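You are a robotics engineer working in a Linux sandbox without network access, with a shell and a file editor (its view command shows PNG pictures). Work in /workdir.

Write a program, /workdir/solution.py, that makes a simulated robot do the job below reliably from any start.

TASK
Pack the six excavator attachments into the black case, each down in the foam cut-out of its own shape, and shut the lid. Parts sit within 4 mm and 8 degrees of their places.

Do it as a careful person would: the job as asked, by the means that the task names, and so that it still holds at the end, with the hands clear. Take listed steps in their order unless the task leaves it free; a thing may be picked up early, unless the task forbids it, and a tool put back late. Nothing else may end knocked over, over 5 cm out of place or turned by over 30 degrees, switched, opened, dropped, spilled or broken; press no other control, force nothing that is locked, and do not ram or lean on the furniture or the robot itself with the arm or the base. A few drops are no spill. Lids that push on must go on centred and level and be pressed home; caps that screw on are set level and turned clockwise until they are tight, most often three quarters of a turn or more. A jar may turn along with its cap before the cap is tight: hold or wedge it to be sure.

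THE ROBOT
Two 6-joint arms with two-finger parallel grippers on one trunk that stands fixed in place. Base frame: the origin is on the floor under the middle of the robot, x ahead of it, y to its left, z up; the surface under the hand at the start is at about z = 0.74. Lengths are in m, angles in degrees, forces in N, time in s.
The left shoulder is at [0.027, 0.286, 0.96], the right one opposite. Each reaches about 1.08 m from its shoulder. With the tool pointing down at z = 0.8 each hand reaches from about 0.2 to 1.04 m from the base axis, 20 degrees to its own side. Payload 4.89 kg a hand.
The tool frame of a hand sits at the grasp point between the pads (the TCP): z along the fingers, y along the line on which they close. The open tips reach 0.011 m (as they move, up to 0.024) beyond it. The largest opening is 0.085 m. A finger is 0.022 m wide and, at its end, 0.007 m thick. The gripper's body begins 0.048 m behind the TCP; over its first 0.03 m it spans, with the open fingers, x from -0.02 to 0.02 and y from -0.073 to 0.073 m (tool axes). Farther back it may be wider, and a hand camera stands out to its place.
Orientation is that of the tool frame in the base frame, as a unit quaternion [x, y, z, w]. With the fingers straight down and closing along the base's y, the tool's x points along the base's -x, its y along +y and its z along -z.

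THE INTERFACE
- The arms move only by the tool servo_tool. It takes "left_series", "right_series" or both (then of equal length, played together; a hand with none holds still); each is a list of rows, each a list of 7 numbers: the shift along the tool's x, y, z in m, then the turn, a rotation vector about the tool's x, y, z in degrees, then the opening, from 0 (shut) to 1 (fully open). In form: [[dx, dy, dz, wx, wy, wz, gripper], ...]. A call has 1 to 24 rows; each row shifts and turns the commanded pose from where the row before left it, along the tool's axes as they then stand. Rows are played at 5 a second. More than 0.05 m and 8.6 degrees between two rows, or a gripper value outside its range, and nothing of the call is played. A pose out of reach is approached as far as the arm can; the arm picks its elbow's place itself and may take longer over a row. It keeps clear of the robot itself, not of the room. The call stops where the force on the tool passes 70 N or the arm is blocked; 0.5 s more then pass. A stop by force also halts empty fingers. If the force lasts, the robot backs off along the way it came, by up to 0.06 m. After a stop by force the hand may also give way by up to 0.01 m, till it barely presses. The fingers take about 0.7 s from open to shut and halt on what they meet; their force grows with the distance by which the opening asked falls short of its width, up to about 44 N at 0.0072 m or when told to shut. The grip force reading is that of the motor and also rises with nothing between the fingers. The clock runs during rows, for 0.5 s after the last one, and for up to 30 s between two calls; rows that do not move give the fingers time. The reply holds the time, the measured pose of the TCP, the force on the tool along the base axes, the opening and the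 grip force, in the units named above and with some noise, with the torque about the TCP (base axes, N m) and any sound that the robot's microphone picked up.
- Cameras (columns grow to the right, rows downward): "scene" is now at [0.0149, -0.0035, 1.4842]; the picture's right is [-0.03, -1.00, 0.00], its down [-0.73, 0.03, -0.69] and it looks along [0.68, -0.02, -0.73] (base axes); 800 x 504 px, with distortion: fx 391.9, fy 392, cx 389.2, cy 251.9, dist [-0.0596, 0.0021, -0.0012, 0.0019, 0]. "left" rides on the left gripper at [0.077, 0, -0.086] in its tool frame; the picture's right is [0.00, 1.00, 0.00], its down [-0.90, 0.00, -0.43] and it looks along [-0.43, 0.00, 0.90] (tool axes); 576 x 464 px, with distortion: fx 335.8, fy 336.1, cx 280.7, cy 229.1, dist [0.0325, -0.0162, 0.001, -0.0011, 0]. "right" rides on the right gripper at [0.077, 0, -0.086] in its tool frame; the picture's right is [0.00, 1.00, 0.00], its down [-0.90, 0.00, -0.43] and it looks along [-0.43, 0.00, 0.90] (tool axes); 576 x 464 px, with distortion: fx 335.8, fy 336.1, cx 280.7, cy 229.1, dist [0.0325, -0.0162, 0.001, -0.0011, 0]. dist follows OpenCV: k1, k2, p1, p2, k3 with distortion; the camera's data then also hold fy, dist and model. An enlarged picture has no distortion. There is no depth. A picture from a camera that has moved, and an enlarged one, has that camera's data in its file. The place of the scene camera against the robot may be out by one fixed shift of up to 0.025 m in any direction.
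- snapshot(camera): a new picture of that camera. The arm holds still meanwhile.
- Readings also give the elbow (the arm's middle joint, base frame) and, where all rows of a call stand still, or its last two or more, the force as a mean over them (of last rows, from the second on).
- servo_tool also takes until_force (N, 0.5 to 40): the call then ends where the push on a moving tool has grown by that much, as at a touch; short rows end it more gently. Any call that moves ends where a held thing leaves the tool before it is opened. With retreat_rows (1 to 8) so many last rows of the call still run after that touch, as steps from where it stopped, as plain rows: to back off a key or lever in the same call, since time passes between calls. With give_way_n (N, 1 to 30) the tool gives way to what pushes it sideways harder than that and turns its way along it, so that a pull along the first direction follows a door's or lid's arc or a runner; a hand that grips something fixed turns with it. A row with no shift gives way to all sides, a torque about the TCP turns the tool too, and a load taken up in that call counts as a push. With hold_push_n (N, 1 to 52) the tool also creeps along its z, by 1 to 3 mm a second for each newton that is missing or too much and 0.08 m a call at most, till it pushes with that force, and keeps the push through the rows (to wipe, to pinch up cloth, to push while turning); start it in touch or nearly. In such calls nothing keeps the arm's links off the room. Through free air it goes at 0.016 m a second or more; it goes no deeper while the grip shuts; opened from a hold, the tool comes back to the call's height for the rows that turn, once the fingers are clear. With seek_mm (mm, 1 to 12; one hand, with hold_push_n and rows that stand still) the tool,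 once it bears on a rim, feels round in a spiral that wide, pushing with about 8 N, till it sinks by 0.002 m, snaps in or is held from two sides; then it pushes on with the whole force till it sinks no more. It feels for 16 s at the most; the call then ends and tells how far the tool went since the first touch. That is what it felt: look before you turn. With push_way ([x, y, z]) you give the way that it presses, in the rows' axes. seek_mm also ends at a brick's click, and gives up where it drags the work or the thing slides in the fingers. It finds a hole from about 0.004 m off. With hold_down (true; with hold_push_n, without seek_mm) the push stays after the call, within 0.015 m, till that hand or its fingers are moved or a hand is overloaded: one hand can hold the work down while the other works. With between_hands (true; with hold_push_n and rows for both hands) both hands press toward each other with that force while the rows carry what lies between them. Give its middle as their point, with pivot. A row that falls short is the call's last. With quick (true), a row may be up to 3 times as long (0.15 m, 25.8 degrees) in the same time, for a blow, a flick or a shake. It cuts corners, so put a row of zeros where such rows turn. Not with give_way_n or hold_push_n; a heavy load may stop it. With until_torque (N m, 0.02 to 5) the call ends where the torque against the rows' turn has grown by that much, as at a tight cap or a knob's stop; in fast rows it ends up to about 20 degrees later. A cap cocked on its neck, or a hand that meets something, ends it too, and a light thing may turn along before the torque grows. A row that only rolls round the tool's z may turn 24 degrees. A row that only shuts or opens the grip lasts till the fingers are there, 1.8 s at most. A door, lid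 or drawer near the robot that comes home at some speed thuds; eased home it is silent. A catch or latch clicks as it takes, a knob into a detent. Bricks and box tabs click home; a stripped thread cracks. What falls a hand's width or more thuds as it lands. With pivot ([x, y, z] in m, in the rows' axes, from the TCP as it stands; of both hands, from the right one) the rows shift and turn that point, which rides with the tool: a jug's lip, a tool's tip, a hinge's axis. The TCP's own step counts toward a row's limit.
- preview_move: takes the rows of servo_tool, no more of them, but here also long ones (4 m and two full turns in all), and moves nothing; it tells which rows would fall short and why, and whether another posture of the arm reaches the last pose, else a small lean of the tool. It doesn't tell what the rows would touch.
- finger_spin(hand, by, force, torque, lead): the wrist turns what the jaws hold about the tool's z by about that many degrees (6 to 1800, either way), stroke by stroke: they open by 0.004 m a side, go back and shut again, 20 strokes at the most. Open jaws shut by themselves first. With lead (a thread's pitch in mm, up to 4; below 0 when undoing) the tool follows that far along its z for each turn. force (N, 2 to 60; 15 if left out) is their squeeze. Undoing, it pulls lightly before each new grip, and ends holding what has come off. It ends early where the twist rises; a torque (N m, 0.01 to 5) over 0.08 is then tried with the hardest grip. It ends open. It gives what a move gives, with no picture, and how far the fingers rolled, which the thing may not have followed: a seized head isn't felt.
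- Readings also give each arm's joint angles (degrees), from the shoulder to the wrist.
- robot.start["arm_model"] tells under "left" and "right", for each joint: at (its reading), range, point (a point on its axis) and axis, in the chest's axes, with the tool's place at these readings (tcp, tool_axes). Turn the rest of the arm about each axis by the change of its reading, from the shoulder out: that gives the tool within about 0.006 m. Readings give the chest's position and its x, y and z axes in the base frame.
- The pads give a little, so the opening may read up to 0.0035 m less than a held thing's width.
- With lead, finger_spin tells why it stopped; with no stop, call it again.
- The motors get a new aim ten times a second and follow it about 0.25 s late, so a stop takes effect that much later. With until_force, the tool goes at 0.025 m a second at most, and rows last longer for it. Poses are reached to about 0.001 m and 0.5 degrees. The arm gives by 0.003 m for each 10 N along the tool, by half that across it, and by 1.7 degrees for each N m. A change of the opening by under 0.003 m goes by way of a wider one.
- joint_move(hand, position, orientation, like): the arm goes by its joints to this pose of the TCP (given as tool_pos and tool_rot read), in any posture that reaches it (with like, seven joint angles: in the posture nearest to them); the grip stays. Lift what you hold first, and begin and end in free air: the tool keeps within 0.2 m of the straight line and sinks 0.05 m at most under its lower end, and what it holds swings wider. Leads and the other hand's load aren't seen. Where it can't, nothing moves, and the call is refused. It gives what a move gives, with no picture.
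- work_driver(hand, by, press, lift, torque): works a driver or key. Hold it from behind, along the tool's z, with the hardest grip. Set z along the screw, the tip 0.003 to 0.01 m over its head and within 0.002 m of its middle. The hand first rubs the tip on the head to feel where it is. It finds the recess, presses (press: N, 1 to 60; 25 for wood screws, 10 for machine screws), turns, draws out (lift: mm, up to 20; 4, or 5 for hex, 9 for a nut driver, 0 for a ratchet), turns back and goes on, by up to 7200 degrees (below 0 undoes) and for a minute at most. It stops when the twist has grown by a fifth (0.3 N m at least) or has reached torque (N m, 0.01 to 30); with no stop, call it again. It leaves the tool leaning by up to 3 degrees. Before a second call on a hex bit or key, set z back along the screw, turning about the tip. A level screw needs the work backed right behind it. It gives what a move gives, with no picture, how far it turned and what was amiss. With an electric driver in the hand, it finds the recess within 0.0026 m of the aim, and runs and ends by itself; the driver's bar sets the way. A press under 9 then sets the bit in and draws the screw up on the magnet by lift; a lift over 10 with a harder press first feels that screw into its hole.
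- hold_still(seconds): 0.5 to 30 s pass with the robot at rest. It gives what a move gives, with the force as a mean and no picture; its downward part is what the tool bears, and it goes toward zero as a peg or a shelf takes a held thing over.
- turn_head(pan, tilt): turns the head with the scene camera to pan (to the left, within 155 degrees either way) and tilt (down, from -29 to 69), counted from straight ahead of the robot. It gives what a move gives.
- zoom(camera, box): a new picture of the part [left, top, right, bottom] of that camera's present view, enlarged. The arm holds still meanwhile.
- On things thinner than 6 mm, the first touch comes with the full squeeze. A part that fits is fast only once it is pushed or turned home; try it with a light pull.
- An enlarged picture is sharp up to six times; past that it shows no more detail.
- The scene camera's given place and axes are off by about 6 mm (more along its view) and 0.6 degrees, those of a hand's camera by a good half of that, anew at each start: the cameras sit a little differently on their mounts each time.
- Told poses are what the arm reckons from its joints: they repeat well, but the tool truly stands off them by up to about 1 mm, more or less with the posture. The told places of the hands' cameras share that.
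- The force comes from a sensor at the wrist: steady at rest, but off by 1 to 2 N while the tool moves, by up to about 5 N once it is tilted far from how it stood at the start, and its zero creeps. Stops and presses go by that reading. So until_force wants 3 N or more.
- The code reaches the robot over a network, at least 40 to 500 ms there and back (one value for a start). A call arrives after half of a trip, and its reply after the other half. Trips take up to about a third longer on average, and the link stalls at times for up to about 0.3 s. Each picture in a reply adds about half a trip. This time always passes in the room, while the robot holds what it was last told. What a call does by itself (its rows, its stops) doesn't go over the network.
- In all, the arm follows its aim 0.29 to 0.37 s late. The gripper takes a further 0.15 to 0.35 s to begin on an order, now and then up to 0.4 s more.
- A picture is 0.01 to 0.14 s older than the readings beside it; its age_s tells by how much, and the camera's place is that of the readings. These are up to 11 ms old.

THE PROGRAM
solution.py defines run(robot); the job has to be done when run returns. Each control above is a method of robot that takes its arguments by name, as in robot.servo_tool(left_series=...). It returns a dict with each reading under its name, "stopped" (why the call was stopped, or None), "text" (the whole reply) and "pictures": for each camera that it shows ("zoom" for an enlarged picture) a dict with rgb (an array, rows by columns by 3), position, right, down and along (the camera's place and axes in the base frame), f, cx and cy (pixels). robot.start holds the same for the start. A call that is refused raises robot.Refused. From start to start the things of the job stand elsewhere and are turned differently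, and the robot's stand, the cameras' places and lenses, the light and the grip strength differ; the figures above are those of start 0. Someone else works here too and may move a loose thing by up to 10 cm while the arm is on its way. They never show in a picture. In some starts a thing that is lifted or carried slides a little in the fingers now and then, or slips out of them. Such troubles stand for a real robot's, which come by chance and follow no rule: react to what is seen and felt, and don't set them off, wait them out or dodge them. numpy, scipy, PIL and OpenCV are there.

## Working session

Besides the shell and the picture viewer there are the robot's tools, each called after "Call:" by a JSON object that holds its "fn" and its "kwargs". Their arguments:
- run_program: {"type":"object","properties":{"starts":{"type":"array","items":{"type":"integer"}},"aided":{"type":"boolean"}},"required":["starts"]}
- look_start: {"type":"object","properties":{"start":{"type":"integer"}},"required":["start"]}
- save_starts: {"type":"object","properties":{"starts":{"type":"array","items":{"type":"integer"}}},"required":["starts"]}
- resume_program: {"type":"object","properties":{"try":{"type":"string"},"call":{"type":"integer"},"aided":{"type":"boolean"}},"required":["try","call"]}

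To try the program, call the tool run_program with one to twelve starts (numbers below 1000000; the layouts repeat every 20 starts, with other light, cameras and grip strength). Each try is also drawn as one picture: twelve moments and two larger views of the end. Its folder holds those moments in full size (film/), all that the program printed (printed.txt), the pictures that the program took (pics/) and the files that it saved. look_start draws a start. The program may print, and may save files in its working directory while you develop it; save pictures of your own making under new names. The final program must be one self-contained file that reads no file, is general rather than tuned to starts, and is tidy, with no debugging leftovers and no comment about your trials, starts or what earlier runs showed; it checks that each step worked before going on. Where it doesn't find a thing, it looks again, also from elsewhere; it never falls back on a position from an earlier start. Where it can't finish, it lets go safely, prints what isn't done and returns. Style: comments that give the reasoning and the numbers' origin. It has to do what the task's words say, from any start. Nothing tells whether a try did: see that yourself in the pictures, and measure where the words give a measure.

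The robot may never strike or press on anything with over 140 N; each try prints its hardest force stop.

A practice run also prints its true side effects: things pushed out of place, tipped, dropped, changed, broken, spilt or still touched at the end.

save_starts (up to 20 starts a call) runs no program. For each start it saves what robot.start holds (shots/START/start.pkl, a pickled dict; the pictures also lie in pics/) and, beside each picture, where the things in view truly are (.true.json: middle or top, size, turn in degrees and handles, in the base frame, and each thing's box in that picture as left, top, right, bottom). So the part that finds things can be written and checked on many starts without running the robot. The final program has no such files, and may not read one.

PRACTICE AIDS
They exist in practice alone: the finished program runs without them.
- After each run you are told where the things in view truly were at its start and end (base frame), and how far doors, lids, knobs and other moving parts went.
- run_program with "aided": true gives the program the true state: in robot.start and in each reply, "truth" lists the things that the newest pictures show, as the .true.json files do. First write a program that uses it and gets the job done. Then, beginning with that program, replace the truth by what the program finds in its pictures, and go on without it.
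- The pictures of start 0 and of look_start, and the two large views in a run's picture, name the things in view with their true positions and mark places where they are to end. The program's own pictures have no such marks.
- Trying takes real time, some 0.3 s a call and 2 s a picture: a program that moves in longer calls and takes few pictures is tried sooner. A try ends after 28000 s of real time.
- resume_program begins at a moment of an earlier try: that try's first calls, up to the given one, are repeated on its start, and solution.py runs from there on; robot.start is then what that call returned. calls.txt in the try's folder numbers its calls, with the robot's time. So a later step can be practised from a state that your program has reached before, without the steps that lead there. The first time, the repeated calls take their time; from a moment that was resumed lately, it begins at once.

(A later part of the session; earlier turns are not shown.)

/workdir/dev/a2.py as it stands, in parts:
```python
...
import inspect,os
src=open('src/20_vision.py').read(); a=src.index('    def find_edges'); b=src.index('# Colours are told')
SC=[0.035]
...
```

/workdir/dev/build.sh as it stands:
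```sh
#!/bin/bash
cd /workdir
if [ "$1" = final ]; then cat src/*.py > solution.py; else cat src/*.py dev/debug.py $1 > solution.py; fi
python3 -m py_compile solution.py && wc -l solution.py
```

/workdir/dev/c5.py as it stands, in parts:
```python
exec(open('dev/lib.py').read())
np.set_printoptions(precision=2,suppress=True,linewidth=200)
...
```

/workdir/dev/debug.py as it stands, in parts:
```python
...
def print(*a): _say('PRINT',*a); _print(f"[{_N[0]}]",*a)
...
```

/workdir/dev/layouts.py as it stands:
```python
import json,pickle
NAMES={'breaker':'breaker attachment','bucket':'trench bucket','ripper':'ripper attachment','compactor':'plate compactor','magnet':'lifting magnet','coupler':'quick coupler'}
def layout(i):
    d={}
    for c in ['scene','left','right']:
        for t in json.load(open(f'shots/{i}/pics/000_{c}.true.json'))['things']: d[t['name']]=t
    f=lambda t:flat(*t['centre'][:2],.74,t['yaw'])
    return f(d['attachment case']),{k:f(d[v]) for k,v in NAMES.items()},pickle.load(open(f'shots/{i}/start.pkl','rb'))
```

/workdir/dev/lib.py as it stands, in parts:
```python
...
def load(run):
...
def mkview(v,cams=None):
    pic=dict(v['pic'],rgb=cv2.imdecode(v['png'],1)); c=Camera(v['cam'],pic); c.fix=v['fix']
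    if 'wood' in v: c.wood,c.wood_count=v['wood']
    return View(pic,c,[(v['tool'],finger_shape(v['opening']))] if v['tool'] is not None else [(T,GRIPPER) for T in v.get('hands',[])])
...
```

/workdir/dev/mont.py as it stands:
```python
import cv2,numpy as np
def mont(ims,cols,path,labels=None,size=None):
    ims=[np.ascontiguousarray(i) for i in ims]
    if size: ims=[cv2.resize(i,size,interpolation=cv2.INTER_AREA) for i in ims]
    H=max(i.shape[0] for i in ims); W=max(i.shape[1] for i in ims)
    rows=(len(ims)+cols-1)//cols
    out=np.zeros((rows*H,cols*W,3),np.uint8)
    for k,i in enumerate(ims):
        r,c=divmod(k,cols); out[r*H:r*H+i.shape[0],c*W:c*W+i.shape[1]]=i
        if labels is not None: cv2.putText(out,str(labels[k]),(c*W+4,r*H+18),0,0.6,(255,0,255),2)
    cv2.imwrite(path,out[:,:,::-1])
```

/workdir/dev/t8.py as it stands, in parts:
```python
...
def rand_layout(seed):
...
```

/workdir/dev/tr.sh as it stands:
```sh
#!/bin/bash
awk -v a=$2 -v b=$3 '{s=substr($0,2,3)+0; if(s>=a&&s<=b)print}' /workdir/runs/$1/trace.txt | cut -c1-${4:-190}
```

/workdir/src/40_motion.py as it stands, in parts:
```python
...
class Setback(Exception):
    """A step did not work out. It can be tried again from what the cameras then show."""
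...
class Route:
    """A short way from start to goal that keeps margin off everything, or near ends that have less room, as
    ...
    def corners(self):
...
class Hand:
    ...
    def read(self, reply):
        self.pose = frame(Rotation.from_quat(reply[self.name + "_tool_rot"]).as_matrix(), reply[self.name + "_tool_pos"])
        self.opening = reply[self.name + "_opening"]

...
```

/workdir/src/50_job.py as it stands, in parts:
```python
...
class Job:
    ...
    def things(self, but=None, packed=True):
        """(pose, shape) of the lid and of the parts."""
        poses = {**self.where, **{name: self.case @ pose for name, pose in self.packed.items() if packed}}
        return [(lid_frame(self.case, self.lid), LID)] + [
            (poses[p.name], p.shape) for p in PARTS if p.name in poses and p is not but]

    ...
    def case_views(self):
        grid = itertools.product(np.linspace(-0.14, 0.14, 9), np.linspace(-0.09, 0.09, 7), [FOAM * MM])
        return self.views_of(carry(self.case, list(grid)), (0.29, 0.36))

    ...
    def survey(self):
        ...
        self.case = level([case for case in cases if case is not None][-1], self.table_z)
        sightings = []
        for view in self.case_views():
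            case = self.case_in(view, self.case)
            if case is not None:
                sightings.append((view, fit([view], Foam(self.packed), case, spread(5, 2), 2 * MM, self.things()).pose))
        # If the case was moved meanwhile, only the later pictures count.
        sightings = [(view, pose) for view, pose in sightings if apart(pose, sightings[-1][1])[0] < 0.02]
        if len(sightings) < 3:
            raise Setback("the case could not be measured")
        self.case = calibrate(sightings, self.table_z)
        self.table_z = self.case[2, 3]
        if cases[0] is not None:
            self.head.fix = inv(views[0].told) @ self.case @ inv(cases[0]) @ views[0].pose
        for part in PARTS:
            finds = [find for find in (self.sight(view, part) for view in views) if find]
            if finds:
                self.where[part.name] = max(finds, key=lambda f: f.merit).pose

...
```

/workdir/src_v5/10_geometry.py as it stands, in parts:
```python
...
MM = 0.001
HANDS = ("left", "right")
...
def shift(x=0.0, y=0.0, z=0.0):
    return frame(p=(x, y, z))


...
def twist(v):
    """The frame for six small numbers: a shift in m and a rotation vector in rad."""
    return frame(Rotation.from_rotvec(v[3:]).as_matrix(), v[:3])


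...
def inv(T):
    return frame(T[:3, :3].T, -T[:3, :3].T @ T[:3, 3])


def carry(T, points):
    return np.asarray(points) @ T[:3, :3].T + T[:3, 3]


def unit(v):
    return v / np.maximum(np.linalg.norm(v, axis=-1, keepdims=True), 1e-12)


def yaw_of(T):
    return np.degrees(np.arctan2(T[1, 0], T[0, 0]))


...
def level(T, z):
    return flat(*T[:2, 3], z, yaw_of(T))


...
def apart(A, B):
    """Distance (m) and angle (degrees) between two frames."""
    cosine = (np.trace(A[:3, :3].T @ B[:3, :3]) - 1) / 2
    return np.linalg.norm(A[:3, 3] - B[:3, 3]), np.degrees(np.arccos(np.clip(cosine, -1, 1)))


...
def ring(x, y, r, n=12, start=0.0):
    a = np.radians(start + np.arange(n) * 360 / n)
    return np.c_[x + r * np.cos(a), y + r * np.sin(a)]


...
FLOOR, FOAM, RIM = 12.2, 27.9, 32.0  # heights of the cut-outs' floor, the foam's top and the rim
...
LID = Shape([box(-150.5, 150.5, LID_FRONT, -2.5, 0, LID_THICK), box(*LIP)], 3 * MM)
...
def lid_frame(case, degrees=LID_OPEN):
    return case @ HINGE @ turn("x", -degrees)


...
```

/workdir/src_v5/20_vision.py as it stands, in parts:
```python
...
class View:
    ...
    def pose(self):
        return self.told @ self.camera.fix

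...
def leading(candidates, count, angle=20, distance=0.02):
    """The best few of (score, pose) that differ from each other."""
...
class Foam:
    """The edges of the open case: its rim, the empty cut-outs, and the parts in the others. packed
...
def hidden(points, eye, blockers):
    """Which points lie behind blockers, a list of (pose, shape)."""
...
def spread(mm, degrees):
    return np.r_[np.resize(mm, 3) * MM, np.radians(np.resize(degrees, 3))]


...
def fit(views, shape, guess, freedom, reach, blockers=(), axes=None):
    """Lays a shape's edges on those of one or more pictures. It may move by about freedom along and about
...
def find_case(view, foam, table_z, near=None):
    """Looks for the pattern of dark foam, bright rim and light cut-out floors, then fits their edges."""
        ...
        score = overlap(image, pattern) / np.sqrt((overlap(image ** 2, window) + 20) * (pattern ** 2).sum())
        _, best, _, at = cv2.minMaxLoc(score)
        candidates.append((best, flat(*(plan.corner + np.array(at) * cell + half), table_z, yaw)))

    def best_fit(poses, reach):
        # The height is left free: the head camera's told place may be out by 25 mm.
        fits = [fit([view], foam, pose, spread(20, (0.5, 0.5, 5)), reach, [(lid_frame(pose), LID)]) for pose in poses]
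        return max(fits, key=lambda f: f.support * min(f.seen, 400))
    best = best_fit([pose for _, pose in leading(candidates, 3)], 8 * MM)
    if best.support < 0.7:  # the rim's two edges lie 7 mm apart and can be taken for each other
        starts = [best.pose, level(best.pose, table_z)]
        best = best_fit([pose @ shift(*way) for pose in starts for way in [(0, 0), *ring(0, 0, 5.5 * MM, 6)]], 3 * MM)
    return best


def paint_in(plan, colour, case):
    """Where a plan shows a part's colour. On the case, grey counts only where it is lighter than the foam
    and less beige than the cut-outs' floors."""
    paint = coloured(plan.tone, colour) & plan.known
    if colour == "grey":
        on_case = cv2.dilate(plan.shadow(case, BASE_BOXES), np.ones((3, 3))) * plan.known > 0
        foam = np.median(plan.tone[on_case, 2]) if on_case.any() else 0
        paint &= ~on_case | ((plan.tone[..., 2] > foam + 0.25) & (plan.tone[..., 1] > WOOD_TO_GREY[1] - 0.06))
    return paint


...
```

```bash
cd /workdir && cat > dev/c6.py <<'EOF'
exec(open('dev/lib.py').read())
np.set_printoptions(precision=1,suppress=True,linewidth=200)
rng=np.random.default_rng(0); n=Counter(); t=time.time()
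for run in sorted(glob.glob('runs/02[12]_*'))[int(sys.argv[1])::2]:
    d=load(run[5:]); V=d['views']; late=[v for v in V if np.abs(v['fix']-np.eye(4)).max()>0]; case=late[0]['case']; fix={v['cam']:v['fix'] for v in late[::-1]}
    for i,v in enumerate(V[:9]):
        if v['cam'] not in fix or v['call']>=late[0]['call']: continue
        for rep in range(2):
            view=mkview(v); true=inv(view.told@fix[v['cam']])@case
            e=rng.normal(size=6)*(spread((4,4,8),.4) if v['cam']!='scene' else spread((12,12,15),.6)); view.camera.fix=fix[v['cam']]@twist(e)
            r=find_case(view,Foam({}),.74,None if i<3 else case@shift(*rng.normal(size=2)*.005)); dist,ang=apart(view.pose@true,r.pose)
            best=fit([view],Foam({}),view.pose@true,spread(5,1),.003,[(lid_frame(view.pose@true),LID)])
            kind=v['cam'][0].replace('r','l')+('1' if i<3 else '2')
            found=r.support>.55 and r.seen>200; good=apart(best.pose,r.pose)[0]<.003 and apart(best.pose,r.pose)[1]<1
            k='ok' if found and good else 'WRONG' if found else 'missed' if best.support>.6 and best.seen>200 else 'hidden'
            n[kind,k]+=1
            if k in('WRONG','missed'): print(run,i,v['cam'],k,e[:3]*1000,round(r.support,2),r.seen,'ref',round(best.support,2),best.seen,np.array(apart(best.pose,r.pose))*(1000,1),flush=True)
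print(sorted(n.items()),round(time.time()-t))
EOF
(OMP_NUM_THREADS=1 python3 dev/c6.py 0 > tmp/a.txt 2>&1 &); OMP_NUM_THREADS=1 python3 dev/c6.py 1; sleep 15; cat tmp/a.txt
```

```text
runs/021_start201 3 right missed [ -9.3  -0.9 -10. ] 0.5 1396 ref 0.83 1373 [16.2  2.3]
runs/021_start204 0 scene missed [19.  15.8  9.5] 0.22 1492 ref 0.77 1453 [210.9   4.2]
runs/021_start204 8 left missed [ -5.9   4.1 -15.5] 0.41 1508 ref 0.8 1512 [10.2  2.3]
runs/021_start206 4 right WRONG [  4.8   6.4 -10. ] 0.56 1503 ref 0.87 1444 [3.9 2.6]
runs/021_start206 7 left missed [-2.6  2.9 -9.4] 0.43 1428 ref 0.88 1410 [13.9  1.1]
runs/022_start213 8 left missed [-6.3  1.5 -9.1] 0.51 1320 ref 0.83 1355 [15.8  0.4]
runs/022_start221 1 left missed [ 3.8 -1.4 -6.8] 0.95 60 ref 0.88 204 [60.5 72.4]
[(('l1', 'hidden'), 3), (('l1', 'missed'), 1), (('l1', 'ok'), 18), (('l2', 'WRONG'), 1), (('l2', 'missed'), 4), (('l2', 'ok'), 61), (('s1', 'missed'), 1), (('s1', 'ok'), 1)] 45
runs/021_start200 5 right WRONG [ 1.7  2.8 -9.5] 0.6 1314 ref 0.9 1315 [3.  2.6]
runs/021_start200 7 left missed [  0.6  -2.3 -10.7] 0.5 1271 ref 0.86 1338 [15.8  1.9]
runs/021_start203 6 right missed [ -2.7  -2.5 -12.8] 0.39 1365 ref 0.74 1427 [5.8 2.6]
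runs/022_start209 7 right missed [ -1.2  -1.4 -20. ] 0.49 1485 ref 0.84 1436 [4.3 4.5]
runs/022_start209 8 right missed [ -1.6  -1.  -31.2] 0.45 1501 ref 0.9 1492 [6.7 2.6]
runs/022_start212 2 right WRONG [-3.  -0.9  5.9] 0.76 1054 ref 0.79 1060 [10.9  0.8]
runs/022_start212 3 left missed [-6.3  1.5 -9.1] 0.48 1586 ref 0.91 1532 [4.3 3. ]
runs/022_start214 5 left WRONG [-4.6 -4.  10.4] 0.59 1485 ref 0.77 1476 [2.7 1.5]
[(('l1', 'WRONG'), 1), (('l1', 'hidden'), 3), (('l1', 'ok'), 20), (('l2', 'WRONG'), 2), (('l2', 'missed'), 5), (('l2', 'ok'), 65), (('s1', 'ok'), 4)] 51
```

```bash
cd /workdir && python3 - <<'EOF'
s=open('src/20_vision.py').read()
old=s[s.index("    best = best_fit([pose for _, pose in leading(candidates, 3)], 8 * MM)"):s.index("def paint_in")]
new='''    best = best_fit([pose for _, pose in leading(candidates, 3)], 8 * MM)
    if best.support < 0.75:
        # The rim's two edges lie 7 mm apart and can be taken for each other, above all if the distance is wrong.
        sight = unit(best.pose[:3, 3] - plan.eye)
        starts = [shift(*sight * off * MM) @ level(best.pose, table_z) for off in (-20, -10, 0, 10, 20)]
        best = best_fit([best.pose] + [pose @ shift(*way) for pose in starts for way in [(0, 0), *ring(0, 0, 5 * MM, 4)]], 4 * MM)
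    return best


'''
s=s.replace(old,new)
open('src/20_vision.py','w').write(s)
EOF
(OMP_NUM_THREADS=1 python3 dev/c6.py 0 > tmp/a.txt 2>&1 &); OMP_NUM_THREADS=1 python3 dev/c6.py 1; sleep 15; cat tmp/a.txt
```

```text
runs/021_start204 0 scene missed [19.  15.8  9.5] 0.22 1544 ref 0.77 1453 [210.8   4.2]
runs/022_start213 1 left missed [-0.3 -2.2  6. ] 0.44 1575 ref 0.83 1588 [18.3  2. ]
runs/022_start221 1 left missed [ 3.8 -1.4 -6.8] 0.85 78 ref 0.88 204 [67.3 72.4]
[(('l1', 'hidden'), 3), (('l1', 'missed'), 2), (('l1', 'ok'), 17), (('l2', 'ok'), 66), (('s1', 'missed'), 1), (('s1', 'ok'), 1)] 59
runs/021_start205 1 left missed [ 4.3 -3.7  6.4] 0.51 1346 ref 0.72 1352 [8.9 0.5]
runs/022_start212 2 right WRONG [-3.  -0.9  5.9] 0.76 1054 ref 0.79 1060 [10.9  0.8]
[(('l1', 'WRONG'), 1), (('l1', 'hidden'), 3), (('l1', 'missed'), 1), (('l1', 'ok'), 19), (('l2', 'ok'), 72), (('s1', 'ok'), 4)] 66
```

```bash
cd /workdir && python3 - <<'EOF'
s=open('src/50_job.py').read()
s=s.replace('''        if len(sightings) < 3:
            raise Setback("the case could not be measured")
''','''        if len(sightings) < 3 or len({view.camera for view, _ in sightings}) < len(HANDS):
            raise Setback("the case could not be measured")
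''')
open('src/50_job.py','w').write(s)
EOF
cat > dev/c7.py <<'EOF'
import sys; argv=sys.argv; __name__='x'
exec(open('dev/t8.py').read())
n=Counter()
for seed in range(0,200):
    j=rand_layout(seed); j.where={}; out=Counter()
    def travel(self,goal,space,margin=.02):
        try: Route(space,self.aim,goal,margin).corners()
        except Setback: out['noway']+=1
        self.pose=self.aim=goal
    Hand.travel=travel; Hand.look=lambda self,p=None:(self.name,hidden(carry(j.case,list(itertools.product(np.linspace(-0.14,0.14,9),np.linspace(-0.09,0.09,7),[FOAM*MM]))),(self.pose@self.camera.mount)[:3,3],j.things()[:1]).mean())
    v=list(j.case_views()); k=tuple(sum(h==x and s<.5 for x,s in v) for h in HANDS); n[k]+=1
    if min(k)<2 or out: print(seed,j.case[:2,3].round(2),round(yaw_of(j.case)),[(x[0],round(s,2)) for x,s in v],out)
print(n)
EOF
OMP_NUM_THREADS=1 timeout 550 python3 dev/c7.py
```

```text
Counter({(np.int64(3), np.int64(3)): 200})
```

```bash
cd /workdir && dev/build.sh
```

```text
1953 solution.py
```

Call:
{"fn": "run_program", "kwargs": {"starts": [216,219,207,208,202,241]}}

```text
start 216: the program ran to its end; ended at 523 s after 207 calls; force stops 0; side effects: none; picture: runs/023_start216/film.png
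truly, at the start (base frame, m): attachment case middle [0.698, -0.05, 0.756], turned -90.0 degrees; breaker attachment middle [0.933, 0.125, 0.756], turned 37.0 degrees; trench bucket middle [0.825, -0.274, 0.757], turned -98.0 degrees; ripper attachment middle [0.617, -0.312, 0.756], turned -83.0 degrees; plate compactor middle [0.676, -0.425, 0.763], turned 52.0 degrees; lifting magnet middle [0.756, 0.168, 0.762], turned 46.0 degrees; quick coupler middle [0.654, 0.424, 0.756], turned -135.0 degrees; attachment case lid middle [0.854, -0.05, 0.874], turned to 100.0 degrees (shut 0.0, open 100.0)
truly, at the end (base frame, m): attachment case middle [0.698, -0.05, 0.756], turned -90.0 degrees; breaker attachment middle [0.751, 0.01, 0.768], turned -90.0 degrees; lifting magnet middle [0.644, -0.09, 0.774], turned 25.0 degrees; quick coupler middle [0.651, -0.164, 0.768], turned 0.0 degrees; blue elbow middle [0.615, 0.564, 0.766], turned -90.0 degrees; relief valve middle [0.62, 0.606, 0.767], turned -90.0 degrees; pressure gauge middle [0.62, 0.652, 0.766], turned -90.0 degrees
truly, parts that move: attachment case lid turns from 0 (shut) to 100 (open) degrees: 100 at the start, -0 to 100 on the way, -0 at the end; way bar (green end pushed in: it drives in; red: o slides from -5 (shut) to 5 (open) mm: 5 at the start, 5 to 5 on the way, 5 at the end
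[50] Setback: the breaker slipped out
[107] Setback: the bucket could not be gripped
[172] Setback: the magnet slipped out
[207] All six parts are packed and the lid is shut.
real 807 cpu 141

start 219: the program ran to its end; ended at 409 s after 152 calls; force stops 0; side effects: none; picture: runs/023_start219/film.png
truly, at the start (base frame, m): attachment case middle [0.639, 0.001, 0.756], turned 16.0 degrees; breaker attachment middle [0.579, 0.236, 0.756], turned -38.0 degrees; trench bucket middle [0.66, -0.251, 0.757], turned 85.0 degrees; ripper attachment middle [0.478, -0.266, 0.756], turned 154.0 degrees; plate compactor middle [0.514, -0.366, 0.763], turned 103.0 degrees; lifting magnet middle [0.451, 0.218, 0.762], turned -167.0 degrees; quick coupler middle [0.454, 0.31, 0.756], turned -162.0 degrees; attachment case lid middle [0.596, 0.15, 0.874], turned to 100.0 degrees (shut 0.0, open 100.0)
truly, at the end (base frame, m): attachment case middle [0.639, 0.001, 0.756], turned 16.0 degrees; breaker attachment middle [0.566, 0.034, 0.768], turned 16.0 degrees; trench bucket middle [0.703, 0.069, 0.769], turned 16.0 degrees; lifting magnet middle [0.693, -0.042, 0.774], turned -92.0 degrees; quick coupler middle [0.762, -0.014, 0.768], turned 106.0 degrees; electric cross screwdriver middle [0.659, 0.698, 0.899], turned -90.0 degrees; cross screwdriver middle [0.66, 0.614, 0.841], turned -90.0 degrees; blue elbow middle [0.465, 0.614, 0.766], turned -90.0 degrees; relief valve middle [0.47, 0.656, 0.767], turned -90.0 degrees; pressure gauge middle [0.47, 0.702, 0.766], turned -90.0 degrees; way bar (green end pushed in: it drives in; red: o middle [0.654, 0.698, 0.848], slid to 0.005 (shut -0.005, open 0.005); fitting block middle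 [0.47, 0.68, 0.751], turned -90.0 degrees; red elbow middle [0.465, 0.746, 0.766], turned -90.0 degrees; bracket screw middle [0.55, 0.69, 0.76], turned -90.0 degrees; bracket screw middle [0.55, 0.73, 0.76], turned -90.0 degrees; screw block middle [0.55, 0.71, 0.749], turned -90.0 degrees
truly, parts that move: attachment case lid turns from 0 (shut) to 100 (open) degrees: 100 at the start, -0 to 100 on the way, -0 at the end; way bar (green end pushed in: it drives in; red: o slides from -5 (shut) to 5 (open) mm: 5 at the start, 5 to 5 on the way, 5 at the end
[152] All six parts are packed and the lid is shut.
real 636 cpu 90

start 207: the program ran to its end; ended at 453 s after 174 calls; force stops 0; side effects: none; picture: runs/023_start207/film.png
truly, at the start (base frame, m): attachment case middle [0.729, -0.063, 0.756], turned -175.0 degrees; breaker attachment middle [0.743, 0.222, 0.756], turned -107.0 degrees; trench bucket middle [0.732, -0.279, 0.757], turned 174.0 degrees; ripper attachment middle [0.556, -0.262, 0.756], turned -92.0 degrees; plate compactor middle [0.615, -0.431, 0.763], turned 70.0 degrees; lifting magnet middle [0.571, 0.172, 0.762], turned 94.0 degrees; quick coupler middle [0.559, 0.347, 0.756], turned -162.0 degrees; attachment case lid middle [0.741, -0.218, 0.874], turned to 100.0 degrees (shut 0.0, open 100.0)
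truly, at the end (base frame, m): attachment case middle [0.729, -0.063, 0.756], turned -175.0 degrees; breaker attachment middle [0.794, -0.11, 0.768], turned -175.0 degrees; lifting magnet middle [0.686, -0.012, 0.774], turned 74.0 degrees; quick coupler middle [0.611, -0.025, 0.768], turned -85.0 degrees; blue elbow middle [0.565, 0.564, 0.766], turned -90.0 degrees; relief valve middle [0.57, 0.606, 0.767], turned -90.0 degrees; pressure gauge middle [0.57, 0.652, 0.766], turned -90.0 degrees; electric cross screwdriver middle [0.759, 0.648, 0.899], turned -90.0 degrees; red elbow middle [0.565, 0.696, 0.766], turned -90.0 degrees; fitting block middle [0.57, 0.63, 0.751], turned -90.0 degrees; cross screwdriver middle [0.76, 0.564, 0.841], turned -90.0 degrees
truly, parts that move: attachment case lid turns from 0 (shut) to 100 (open) degrees: 100 at the start, -0 to 100 on the way, -0 at the end; way bar (green end pushed in: it drives in; red: o slides from -5 (shut) to 5 (open) mm: 5 at the start, 5 to 5 on the way, 5 at the end; electric cross screwdriver shaft turns from 0 (shut) to 360 (open) degrees: 0 at the start, 0 to 0 on the way, 0 at the end
[174] All six parts are packed and the lid is shut.
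real 674 cpu 89

start 208: the program ran to its end; ended at 504 s after 177 calls; force stops 0; side effects: none; picture: runs/023_start208/film.png
truly, at the start (base frame, m): attachment case middle [0.72, 0.071, 0.756], turned 169.0 degrees; breaker attachment middle [0.754, 0.314, 0.756], turned -42.0 degrees; trench bucket middle [0.72, -0.167, 0.757], turned 146.0 degrees; ripper attachment middle [0.678, -0.292, 0.756], turned -163.0 degrees; plate compactor middle [0.554, -0.291, 0.763], turned 23.0 degrees; lifting magnet middle [0.608, 0.33, 0.762], turned 123.0 degrees; quick coupler middle [0.55, 0.466, 0.756], turned 178.0 degrees; attachment case lid middle [0.692, -0.082, 0.874], turned to 100.0 degrees (shut 0.0, open 100.0)
truly, at the end (base frame, m): attachment case middle [0.72, 0.071, 0.756], turned 169.0 degrees; breaker attachment middle [0.77, 0.008, 0.768], turned 169.0 degrees; lifting magnet middle [0.692, 0.132, 0.774], turned 106.0 degrees; quick coupler middle [0.617, 0.137, 0.768], turned -100.0 degrees; blue elbow middle [0.565, 0.664, 0.766], turned -90.0 degrees; relief valve middle [0.57, 0.706, 0.767], turned -90.0 degrees; pressure gauge middle [0.57, 0.752, 0.766], turned -90.0 degrees
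truly, parts that move: attachment case lid turns from 0 (shut) to 100 (open) degrees: 100 at the start, -0 to 100 on the way, -0 at the end; way bar (green end pushed in: it drives in; red: o slides from -5 (shut) to 5 (open) mm: 5 at the start, 5 to 5 on the way, 5 at the end; electric cross screwdriver shaft turns from 0 (shut) to 360 (open) degrees: 0 at the start, 0 to 0 on the way, 0 at the end
[92] Setback: the ripper slipped out
[177] All six parts are packed and the lid is shut.
real 750 cpu 108

start 202: the program ran to its end; ended at 472 s after 173 calls; force stops 0; side effects: none; picture: runs/023_start202/film.png
truly, at the start (base frame, m): attachment case middle [0.761, -0.056, 0.756], turned 171.0 degrees; breaker attachment middle [0.594, 0.173, 0.756], turned -63.0 degrees; trench bucket middle [0.766, -0.291, 0.757], turned -126.0 degrees; ripper attachment middle [0.552, -0.269, 0.756], turned -163.0 degrees; plate compactor middle [0.638, -0.402, 0.763], turned 35.0 degrees; lifting magnet middle [0.532, 0.331, 0.762], turned 0.0 degrees; quick coupler middle [0.716, 0.197, 0.756], turned 134.0 degrees; attachment case lid middle [0.737, -0.21, 0.874], turned to 100.0 degrees (shut 0.0, open 100.0); cross screwdriver middle [0.76, 0.564, 0.841], turned -90.0 degrees; blue elbow middle [0.565, 0.564, 0.766], turned -90.0 degrees
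truly, at the end (base frame, m): attachment case middle [0.761, -0.056, 0.756], turned 171.0 degrees; breaker attachment middle [0.813, -0.117, 0.768], turned 171.0 degrees; lifting magnet middle [0.73, 0.004, 0.774], turned -7.0 degrees; quick coupler middle [0.657, 0.008, 0.768], turned -99.0 degrees; blue elbow middle [0.565, 0.564, 0.766], turned -90.0 degrees; relief valve middle [0.57, 0.606, 0.767], turned -90.0 degrees; pressure gauge middle [0.57, 0.652, 0.766], turned -90.0 degrees; electric cross screwdriver middle [0.759, 0.648, 0.899], turned -90.0 degrees; red elbow middle [0.565, 0.696, 0.766], turned -90.0 degrees; fitting block middle [0.57, 0.63, 0.751], turned -90.0 degrees; cross screwdriver middle [0.76, 0.564, 0.841], turned -90.0 degrees
truly, parts that move: attachment case lid turns from 0 (shut) to 100 (open) degrees: 100 at the start, -0 to 100 on the way, -0 at the end; way bar (green end pushed in: it drives in; red: o slides from -5 (shut) to 5 (open) mm: 5 at the start, 5 to 5 on the way, 5 at the end
[173] All six parts are packed and the lid is shut.
real 685 cpu 87

start 241: the program ran to its end; ended at 473 s after 177 calls; force stops 0; side effects: none; picture: runs/023_start241/film.png
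truly, at the start (base frame, m): attachment case middle [0.825, -0.111, 0.756], turned 72.0 degrees; breaker attachment middle [0.843, 0.172, 0.756], turned -138.0 degrees; trench bucket middle [0.795, -0.383, 0.757], turned 121.0 degrees; ripper attachment middle [0.633, -0.405, 0.756], turned 12.0 degrees; plate compactor middle [0.916, -0.471, 0.763], turned -34.0 degrees; lifting magnet middle [0.615, 0.056, 0.762], turned -145.0 degrees; quick coupler middle [0.688, 0.159, 0.756], turned 82.0 degrees; attachment case lid middle [0.677, -0.064, 0.874], turned to 100.0 degrees (shut 0.0, open 100.0)
truly, at the end (base frame, m): attachment case middle [0.825, -0.111, 0.756], turned 72.0 degrees; breaker attachment middle [0.757, -0.153, 0.768], turned 72.0 degrees; lifting magnet middle [0.891, -0.089, 0.774], turned -129.0 degrees; quick coupler middle [0.904, -0.017, 0.768], turned 163.0 degrees; relief valve middle [0.62, 0.556, 0.767], turned -90.0 degrees; pressure gauge middle [0.62, 0.602, 0.766], turned -90.0 degrees; blue elbow middle [0.615, 0.514, 0.766], turned -90.0 degrees; red elbow middle [0.615, 0.646, 0.766], turned -90.0 degrees; fitting block middle [0.62, 0.58, 0.751], turned -90.0 degrees
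truly, parts that move: attachment case lid turns from 0 (shut) to 100 (open) degrees: 100 at the start, -0 to 100 on the way, -0 at the end; way bar (green end pushed in: it drives in; red: o slides from -5 (shut) to 5 (open) mm: 5 at the start, 5 to 5 on the way, 5 at the end
[177] All six parts are packed and the lid is shut.
real 710 cpu 111
```

```bash
cd /workdir && dev/build.sh final && cp solution.py tmp/solution_good1.py && dev/build.sh dev/inject.py
```

```text
1883 solution.py
1979 solution.py
```

Call:
{"fn": "run_program", "kwargs": {"starts": [1,4,7,19], "aided": true}}

```text
start 1: the program ran to its end; ended at 1003 s after 346 calls; force stops 0; side effects: none; picture: runs/024_start1/film.png
truly, at the start (base frame, m): attachment case middle [0.825, -0.111, 0.756], turned 72.0 degrees; breaker attachment middle [0.843, 0.172, 0.756], turned -138.0 degrees; trench bucket middle [0.795, -0.383, 0.757], turned 121.0 degrees; ripper attachment middle [0.633, -0.405, 0.756], turned 12.0 degrees; plate compactor middle [0.916, -0.471, 0.763], turned -34.0 degrees; lifting magnet middle [0.615, 0.056, 0.762], turned -145.0 degrees; quick coupler middle [0.688, 0.159, 0.756], turned 82.0 degrees; attachment case lid middle [0.677, -0.064, 0.874], turned to 100.0 degrees (shut 0.0, open 100.0)
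truly, at the end (base frame, m): attachment case middle [0.826, -0.107, 0.756], turned 72.0 degrees; breaker attachment middle [0.758, -0.148, 0.768], turned 72.0 degrees; lifting magnet middle [0.89, -0.086, 0.774], turned -111.0 degrees; quick coupler middle [0.906, -0.013, 0.768], turned 162.0 degrees; relief valve middle [0.62, 0.556, 0.767], turned -90.0 degrees; pressure gauge middle [0.62, 0.602, 0.766], turned -90.0 degrees; blue elbow middle [0.615, 0.514, 0.766], turned -90.0 degrees; red elbow middle [0.615, 0.646, 0.766], turned -90.0 degrees; fitting block middle [0.62, 0.58, 0.751], turned -90.0 degrees
truly, parts that move: attachment case lid turns from 0 (shut) to 100 (open) degrees: 100 at the start, -0 to 100 on the way, -0 at the end; way bar (green end pushed in: it drives in; red: o slides from -5 (shut) to 5 (open) mm: 5 at the start, 5 to 5 on the way, 5 at the end; electric cross screwdriver shaft turns from 0 (shut) to 360 (open) degrees: 0 at the start, 0 to 0 on the way, 0 at the end
[57] DROP breaker haz 3 [139.  61.  53.] -> ([213.0, 10.0, 18.0], 'tilt', 90)
[58] Setback: the breaker slipped out
[126] DROP bucket haz 4 [-160.   26.   45.] -> ([-199.0, 21.0, 18.0], 'tilt', 66)
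[127] Setback: the bucket slipped out
[181] DROP ripper haz 1 [-222.    4.   24.] -> ([-232.0, 3.0, 16.0], 'tilt', 0)
[182] Setback: the ripper slipped out
[215] Setback: the coupler slipped out
[315] Setback: the breaker does not go into its cut-out
[346] All six parts are packed and the lid is shut.
real 1327 cpu 240

start 4: the program ran to its end; ended at 539 s after 222 calls; force stops 0; side effects: none; picture: runs/024_start4/film.png
truly, at the start (base frame, m): attachment case middle [0.758, -0.147, 0.756], turned 12.0 degrees; breaker attachment middle [0.617, 0.181, 0.756], turned -95.0 degrees; trench bucket middle [0.727, -0.418, 0.757], turned -102.0 degrees; ripper attachment middle [0.529, -0.285, 0.756], turned -102.0 degrees; plate compactor middle [0.504, -0.472, 0.763], turned -121.0 degrees; lifting magnet middle [0.491, 0.186, 0.762], turned -37.0 degrees; quick coupler middle [0.71, 0.117, 0.756], turned 2.0 degrees; attachment case lid middle [0.725, 0.005, 0.874], turned to 100.0 degrees (shut 0.0, open 100.0)
truly, at the end (base frame, m): attachment case middle [0.758, -0.147, 0.756], turned 12.0 degrees; breaker attachment middle [0.688, -0.109, 0.768], turned 12.0 degrees; trench bucket middle [0.827, -0.081, 0.769], turned 12.0 degrees; ripper attachment middle [0.674, -0.204, 0.768], turned 102.0 degrees; lifting magnet middle [0.81, -0.192, 0.774], turned -78.0 degrees; quick coupler middle [0.88, -0.169, 0.768], turned 102.0 degrees; electric cross screwdriver middle [0.709, 0.598, 0.899], turned -90.0 degrees; relief valve middle [0.52, 0.556, 0.767], turned -90.0 degrees; pressure gauge middle [0.52, 0.602, 0.766], turned -90.0 degrees; blue elbow middle [0.515, 0.514, 0.766], turned -90.0 degrees; red elbow middle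 [0.515, 0.646, 0.766], turned -90.0 degrees; cross screwdriver middle [0.71, 0.514, 0.841], turned -90.0 degrees; fitting block middle [0.52, 0.58, 0.751], turned -90.0 degrees; way bar (green end pushed in: it drives in; red: o middle [0.704, 0.598, 0.848], slid to 0.005 (shut -0.005, open 0.005); bracket screw middle [0.6, 0.59, 0.76], turned -90.0 degrees; bracket screw middle [0.6, 0.63, 0.76], turned -90.0 degrees
truly, parts that move: attachment case lid turns from 0 (shut) to 100 (open) degrees: 100 at the start, -0 to 100 on the way, -0 at the end; way bar (green end pushed in: it drives in; red: o slides from -5 (shut) to 5 (open) mm: 5 at the start, 5 to 5 on the way, 5 at the end; electric cross screwdriver shaft turns from 0 (shut) to 360 (open) degrees: 0 at the start, 0 to 0 on the way, 0 at the end
[38] DROP compactor haz 2 [-95. -76.  45.] -> ([-103.0, -88.0, 54.0], 'tilt', 7)
[39] Setback: the compactor slipped out
[74] DROP breaker haz 8 [-230.  150.   32.] -> ([-197.0, 167.0, 16.0], 'tilt', 0)
[75] Setback: the breaker slipped out
[128] DROP ripper haz 4 [-151.  -41.   46.] -> ([-192.0, -42.0, 16.0], 'tilt', 0)
[129] Setback: the ripper slipped out
[171] Setback: the coupler could not be gripped
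[222] All six parts are packed and the lid is shut.
real 727 cpu 107

start 7: the program ran to its end; ended at 1041 s after 470 calls; force stops 0; side effects: kit compactor on the floor; picture: runs/024_start7/film.png
truly, at the start (base frame, m): attachment case middle [0.729, -0.063, 0.756], turned -175.0 degrees; breaker attachment middle [0.743, 0.222, 0.756], turned -107.0 degrees; trench bucket middle [0.732, -0.279, 0.757], turned 174.0 degrees; ripper attachment middle [0.556, -0.262, 0.756], turned -92.0 degrees; plate compactor middle [0.615, -0.431, 0.763], turned 70.0 degrees; lifting magnet middle [0.571, 0.172, 0.762], turned 94.0 degrees; quick coupler middle [0.559, 0.347, 0.756], turned -162.0 degrees; attachment case lid middle [0.741, -0.218, 0.874], turned to 100.0 degrees (shut 0.0, open 100.0)
truly, at the end (base frame, m): attachment case middle [0.729, -0.063, 0.756], turned -175.0 degrees; breaker attachment middle [0.793, -0.11, 0.768], turned -176.0 degrees; trench bucket middle [0.652, -0.119, 0.769], turned -176.0 degrees; ripper attachment middle [0.538, -0.155, 0.756], turned -119.0 degrees; plate compactor middle [0.444, -0.276, 0.022], turned 118.0 degrees; lifting magnet middle [0.685, -0.012, 0.774], turned 74.0 degrees; quick coupler middle [0.612, -0.026, 0.768], turned -85.0 degrees; blue elbow middle [0.565, 0.564, 0.766], turned -90.0 degrees; relief valve middle [0.57, 0.606, 0.767], turned -90.0 degrees; pressure gauge middle [0.57, 0.652, 0.766], turned -90.0 degrees; electric cross screwdriver middle [0.759, 0.648, 0.899], turned -90.0 degrees; red elbow middle [0.565, 0.696, 0.766], turned -90.0 degrees; fitting block middle [0.57, 0.63, 0.751], turned -90.0 degrees; cross screwdriver middle [0.76, 0.564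, 0.841], turned -90.0 degrees
truly, parts that move: attachment case lid turns from 0 (shut) to 100 (open) degrees: 100 at the start, 100 to 100 on the way, 100 at the end; way bar (green end pushed in: it drives in; red: o slides from -5 (shut) to 5 (open) mm: 5 at the start, 5 to 5 on the way, 5 at the end; electric cross screwdriver shaft turns from 0 (shut) to 360 (open) degrees: 0 at the start, 0 to 0 on the way, 0 at the end
[36] DROP compactor haz 34 [214. 150.  50.] -> ([301.0, 190.0, -718.0], 'tilt', 92)
[37] Setback: the compactor slipped out
[173] DROP bucket haz 5 [ 102. -104.   47.] -> ([120.0, -52.0, 45.0], 'tilt', 0)
[174] Setback: the bucket slipped out
[260] DROP ripper haz 7 [125.  22.  59.] -> ([195.0, 62.0, 29.0], 'tilt', 26)
[261] Setback: the ripper slipped out
[331] Setback: the ripper slipped out
[469] Setback: the tries are used up
[470] Not done: the compactor is not packed; the ripper is not packed; the lid is not shut.
real 1283 cpu 128

start 19: the program ran to its end; ended at 898 s after 294 calls; force stops 0; side effects: none; picture: runs/024_start19/film.png
truly, at the start (base frame, m): attachment case middle [0.639, 0.001, 0.756], turned 16.0 degrees; breaker attachment middle [0.579, 0.236, 0.756], turned -38.0 degrees; trench bucket middle [0.66, -0.251, 0.757], turned 85.0 degrees; ripper attachment middle [0.478, -0.266, 0.756], turned 154.0 degrees; plate compactor middle [0.514, -0.366, 0.763], turned 103.0 degrees; lifting magnet middle [0.451, 0.218, 0.762], turned -167.0 degrees; quick coupler middle [0.454, 0.31, 0.756], turned -162.0 degrees; attachment case lid middle [0.596, 0.15, 0.874], turned to 100.0 degrees (shut 0.0, open 100.0)
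truly, at the end (base frame, m): attachment case middle [0.639, 0.001, 0.756], turned 16.0 degrees; breaker attachment middle [0.567, 0.035, 0.768], turned 16.0 degrees; lifting magnet middle [0.693, -0.041, 0.774], turned -127.0 degrees; quick coupler middle [0.763, -0.013, 0.768], turned 106.0 degrees; electric cross screwdriver middle [0.659, 0.698, 0.899], turned -90.0 degrees; cross screwdriver middle [0.66, 0.614, 0.841], turned -90.0 degrees; blue elbow middle [0.465, 0.614, 0.766], turned -90.0 degrees; relief valve middle [0.47, 0.656, 0.767], turned -90.0 degrees; pressure gauge middle [0.47, 0.702, 0.766], turned -90.0 degrees; way bar (green end pushed in: it drives in; red: o middle [0.654, 0.698, 0.848], slid to 0.005 (shut -0.005, open 0.005); fitting block middle [0.47, 0.68, 0.751], turned -90.0 degrees; red elbow middle [0.465, 0.746, 0.766], turned -90.0 degrees; screw block middle [0.55, 0.71, 0.749], turned -90.0 degrees
truly, parts that move: attachment case lid turns from 0 (shut) to 100 (open) degrees: 100 at the start, -0 to 100 on the way, -0 at the end; way bar (green end pushed in: it drives in; red: o slides from -5 (shut) to 5 (open) mm: 5 at the start, 5 to 5 on the way, 5 at the end; electric cross screwdriver shaft turns from 0 (shut) to 360 (open) degrees: 0 at the start, 0 to 0 on the way, 0 at the end
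[36] DROP compactor haz 2 [ -79. -144.   44.] -> ([-112.0, -178.0, 23.0], 'tilt', 0)
[37] Setback: the compactor slipped out
[68] Setback: the breaker slipped out
[83] Setback: the breaker slipped out
[129] Setback: the coupler could not be gripped
[162] DROP magnet haz 9 [158. 232.  46.] -> ([187.0, 231.0, 19.0], 'tilt', 137)
[163] Setback: the magnet slipped out
[184] Setback: the magnet was not found as it was last seen
[207] Setback: the breaker slipped out
[229] Setback: the breaker slipped out
[294] All six parts are packed and the lid is shut.
real 1225 cpu 269
```

```bash
cd /workdir && dev/tr.sh 024_start19 58 84 210 | grep -v "fit best_fit\|SEATED\|fit seated" | head -60
```

```text
[ 58  162.9]    servo right 15 uf None pos [0.419, -0.5584, 1.1507] F [-0.2, 0.0, -0.2] op 0.0515 0.0  
[ 59  165.1]    servo left 4 uf None pos [0.4207, 0.5596, 1.15] F [0.4, 0.7, 0.3] op 0.0473 0.1  
[ 60  168.3]    servo left 11 uf None pos [0.5587, 0.2501, 0.8387] F [-0.1, 0.9, 0.4] op 0.0473 0.2  
[ 61  168.3] view 20 left
[ 61  168.3]   sight 20 magnet (451.6 217.0 739.7 yaw -1.7 tilt 0.2) 1.22/0.70 ([0.451, 0.218, 0.762], -167.0, 0, None)
[ 61  168.3]   AGAIN breaker ('(579.7 235.0 739.8 yaw -38.5 tilt 0.1)', 0, [580.0, 235.0, 756.0]) ([0.579, 0.236, 0.756], -38.0, 0, None)
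[ 61  168.3] CHOOSE breaker ('left', 2, 7.5, '(555.5 254.4 782.9 yaw 141.5 tilt 4.9)', '(538.3 25.2 795.4 yaw -164.2 tilt 5.0)', False)
[ 62  176.2]    servo left 2 uf None pos [0.5599, 0.2515, 0.8377] F [0.1, 0.5, 0.4] op 0.0473 0.0  
[ 63  179.4]    servo left 3 uf 6 pos [0.556, 0.2544, 0.783] F [-0.1, 1.0, 0.8] op 0.0473 0.0  
[ 64  179.4] view 21 left
[ 64  179.4]   fit take breaker sup 0.90 n 672 (579.8 235.0 740.0 yaw -38.5 tilt 0.1) moved [0.1 0.0 0.2 0.1 -0.1 0.1]
[ 65  182.3]    servo left 4 uf None pos [0.5559, 0.2544, 0.783] F [-1.0, 0.5, 0.6] op 0.0339 22.0  
[ 65  182.3]   ROUTE n 10 cost 1.4 top 828
[ 66  193.7]    servo left 4 uf None pos [0.5557, 0.2546, 0.8022] F [0.0, 0.3, -3.3] op 0.0339 22.2  
[ 67  195.8]    servo left 24 uf None pos [0.6468, 0.248, 0.8065] F [-0.3, 0.5, -0.3] op 0.0 17.4 stopped in row 7 (left hand): the held thing left the tool; the commanded p 
[ 68  197.3]    servo left 3 uf None pos [0.646, 0.2481, 0.8461] F [0.2, 0.5, 0.3] op 0.0 17.6  
[ 68  197.3] PRINT Setback: the breaker slipped out
[ 69  203.7]    servo left 24 uf None pos [0.7636, 0.0883, 1.0] F [0.6, 0.5, 0.7] op 0.0 17.7  
[ 70  205.5]    servo left 4 uf None pos [0.7311, 0.0523, 1.0061] F [-0.1, 0.5, -0.1] op 0.0 17.3  
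[ 71  205.5] view 22 left
[ 71  205.5]   follow [-0.2 0.1 0.1 -0.0 -0.0 0.0] n 4 sup 0.87
[ 72  205.5] view 23 scene
[ 72  205.5]   sight 23 breaker (585.0 235.5 739.8 yaw -56.2 tilt 0.2) 1.28/0.79 ([0.584, 0.236, 0.756], -56.0, 0, None)
[ 72  205.5] CHOOSE breaker ('left', 2, 9.6, '(567.6 261.2 782.9 yaw 123.9 tilt 4.9)', '(538.3 25.2 795.4 yaw -164.2 tilt 5.0)', False)
[ 73  215.4]    servo left 4 uf None pos [0.7311, 0.0523, 1.0062] F [0.1, 0.0, 0.2] op 0.0484 0.2  
[ 74  221.5]    servo left 24 uf None pos [0.5915, 0.2639, 0.8435] F [0.4, 0.7, 0.5] op 0.0484 0.1  
[ 75  222.9]    servo left 2 uf None pos [0.5702, 0.2576, 0.8381] F [0.3, 0.2, 0.6] op 0.0484 0.0  
[ 76  222.9] view 24 left
[ 76  222.9]   sight 24 coupler (455.1 308.8 739.9 yaw -161.9 tilt 0.1) 1.05/0.82 ([0.454, 0.31, 0.756], -162.0, 0, None)
[ 76  222.9]   sight 24 magnet (451.4 217.2 740.4 yaw 0.2 tilt 0.9) 1.29/0.76 ([0.451, 0.218, 0.762], -167.0, 0, None)
[ 76  222.9]   AGAIN breaker ('(585.2 234.9 739.6 yaw -56.2 tilt 0.1)', 0, [585.0, 235.0, 756.0]) ([0.584, 0.236, 0.756], -56.0, 0, None)
[ 76  222.9] CHOOSE breaker ('left', 2, 7.6, '(568.0 260.7 782.7 yaw 123.8 tilt 4.9)', '(538.3 25.2 795.4 yaw -164.2 tilt 5.0)', False)
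[ 77  230.6]    servo left 2 uf None pos [0.5703, 0.2562, 0.8382] F [0.1, 0.4, 0.0] op 0.0484 0.1  
[ 78  234.0]    servo left 3 uf 6 pos [0.5676, 0.2607, 0.7828] F [0.2, 0.4, 0.5] op 0.0484 0.0  
[ 79  234.0] view 25 left
[ 79  234.0]   fit take breaker sup 0.91 n 667 (585.2 234.7 740.1 yaw -56.4 tilt 0.2) moved [0.2 -0.1 0.5 -0.0 -0.1 -0.1]
[ 80  236.4]    servo left 4 uf None pos [0.5676, 0.2609, 0.7831] F [0.0, 0.9, 1.3] op 0.0339 22.0  
[ 80  236.4]   ROUTE n 9 cost 1.5 top 828
[ 81  247.8]    servo left 4 uf None pos [0.5677, 0.261, 0.8031] F [0.1, 0.5, -3.7] op 0.0339 22.0  
[ 82  250.3]    servo left 24 uf None pos [0.7248, 0.2739, 0.8121] F [0.1, 0.6, 0.1] op 0.0 15.4 stopped in row 9 (left hand): the held thing left the tool; the commanded p 
[ 83  251.8]    servo left 3 uf None pos [0.7228, 0.2744, 0.8518] F [-0.3, 0.3, 0.7] op 0.0 15.3  
[ 83  251.8] PRINT Setback: the breaker slipped out
[ 84  256.8]    servo left 18 uf None pos [0.7315, 0.0513, 1.0049] F [0.2, -0.1, 0.0] op 0.0 15.3  
```

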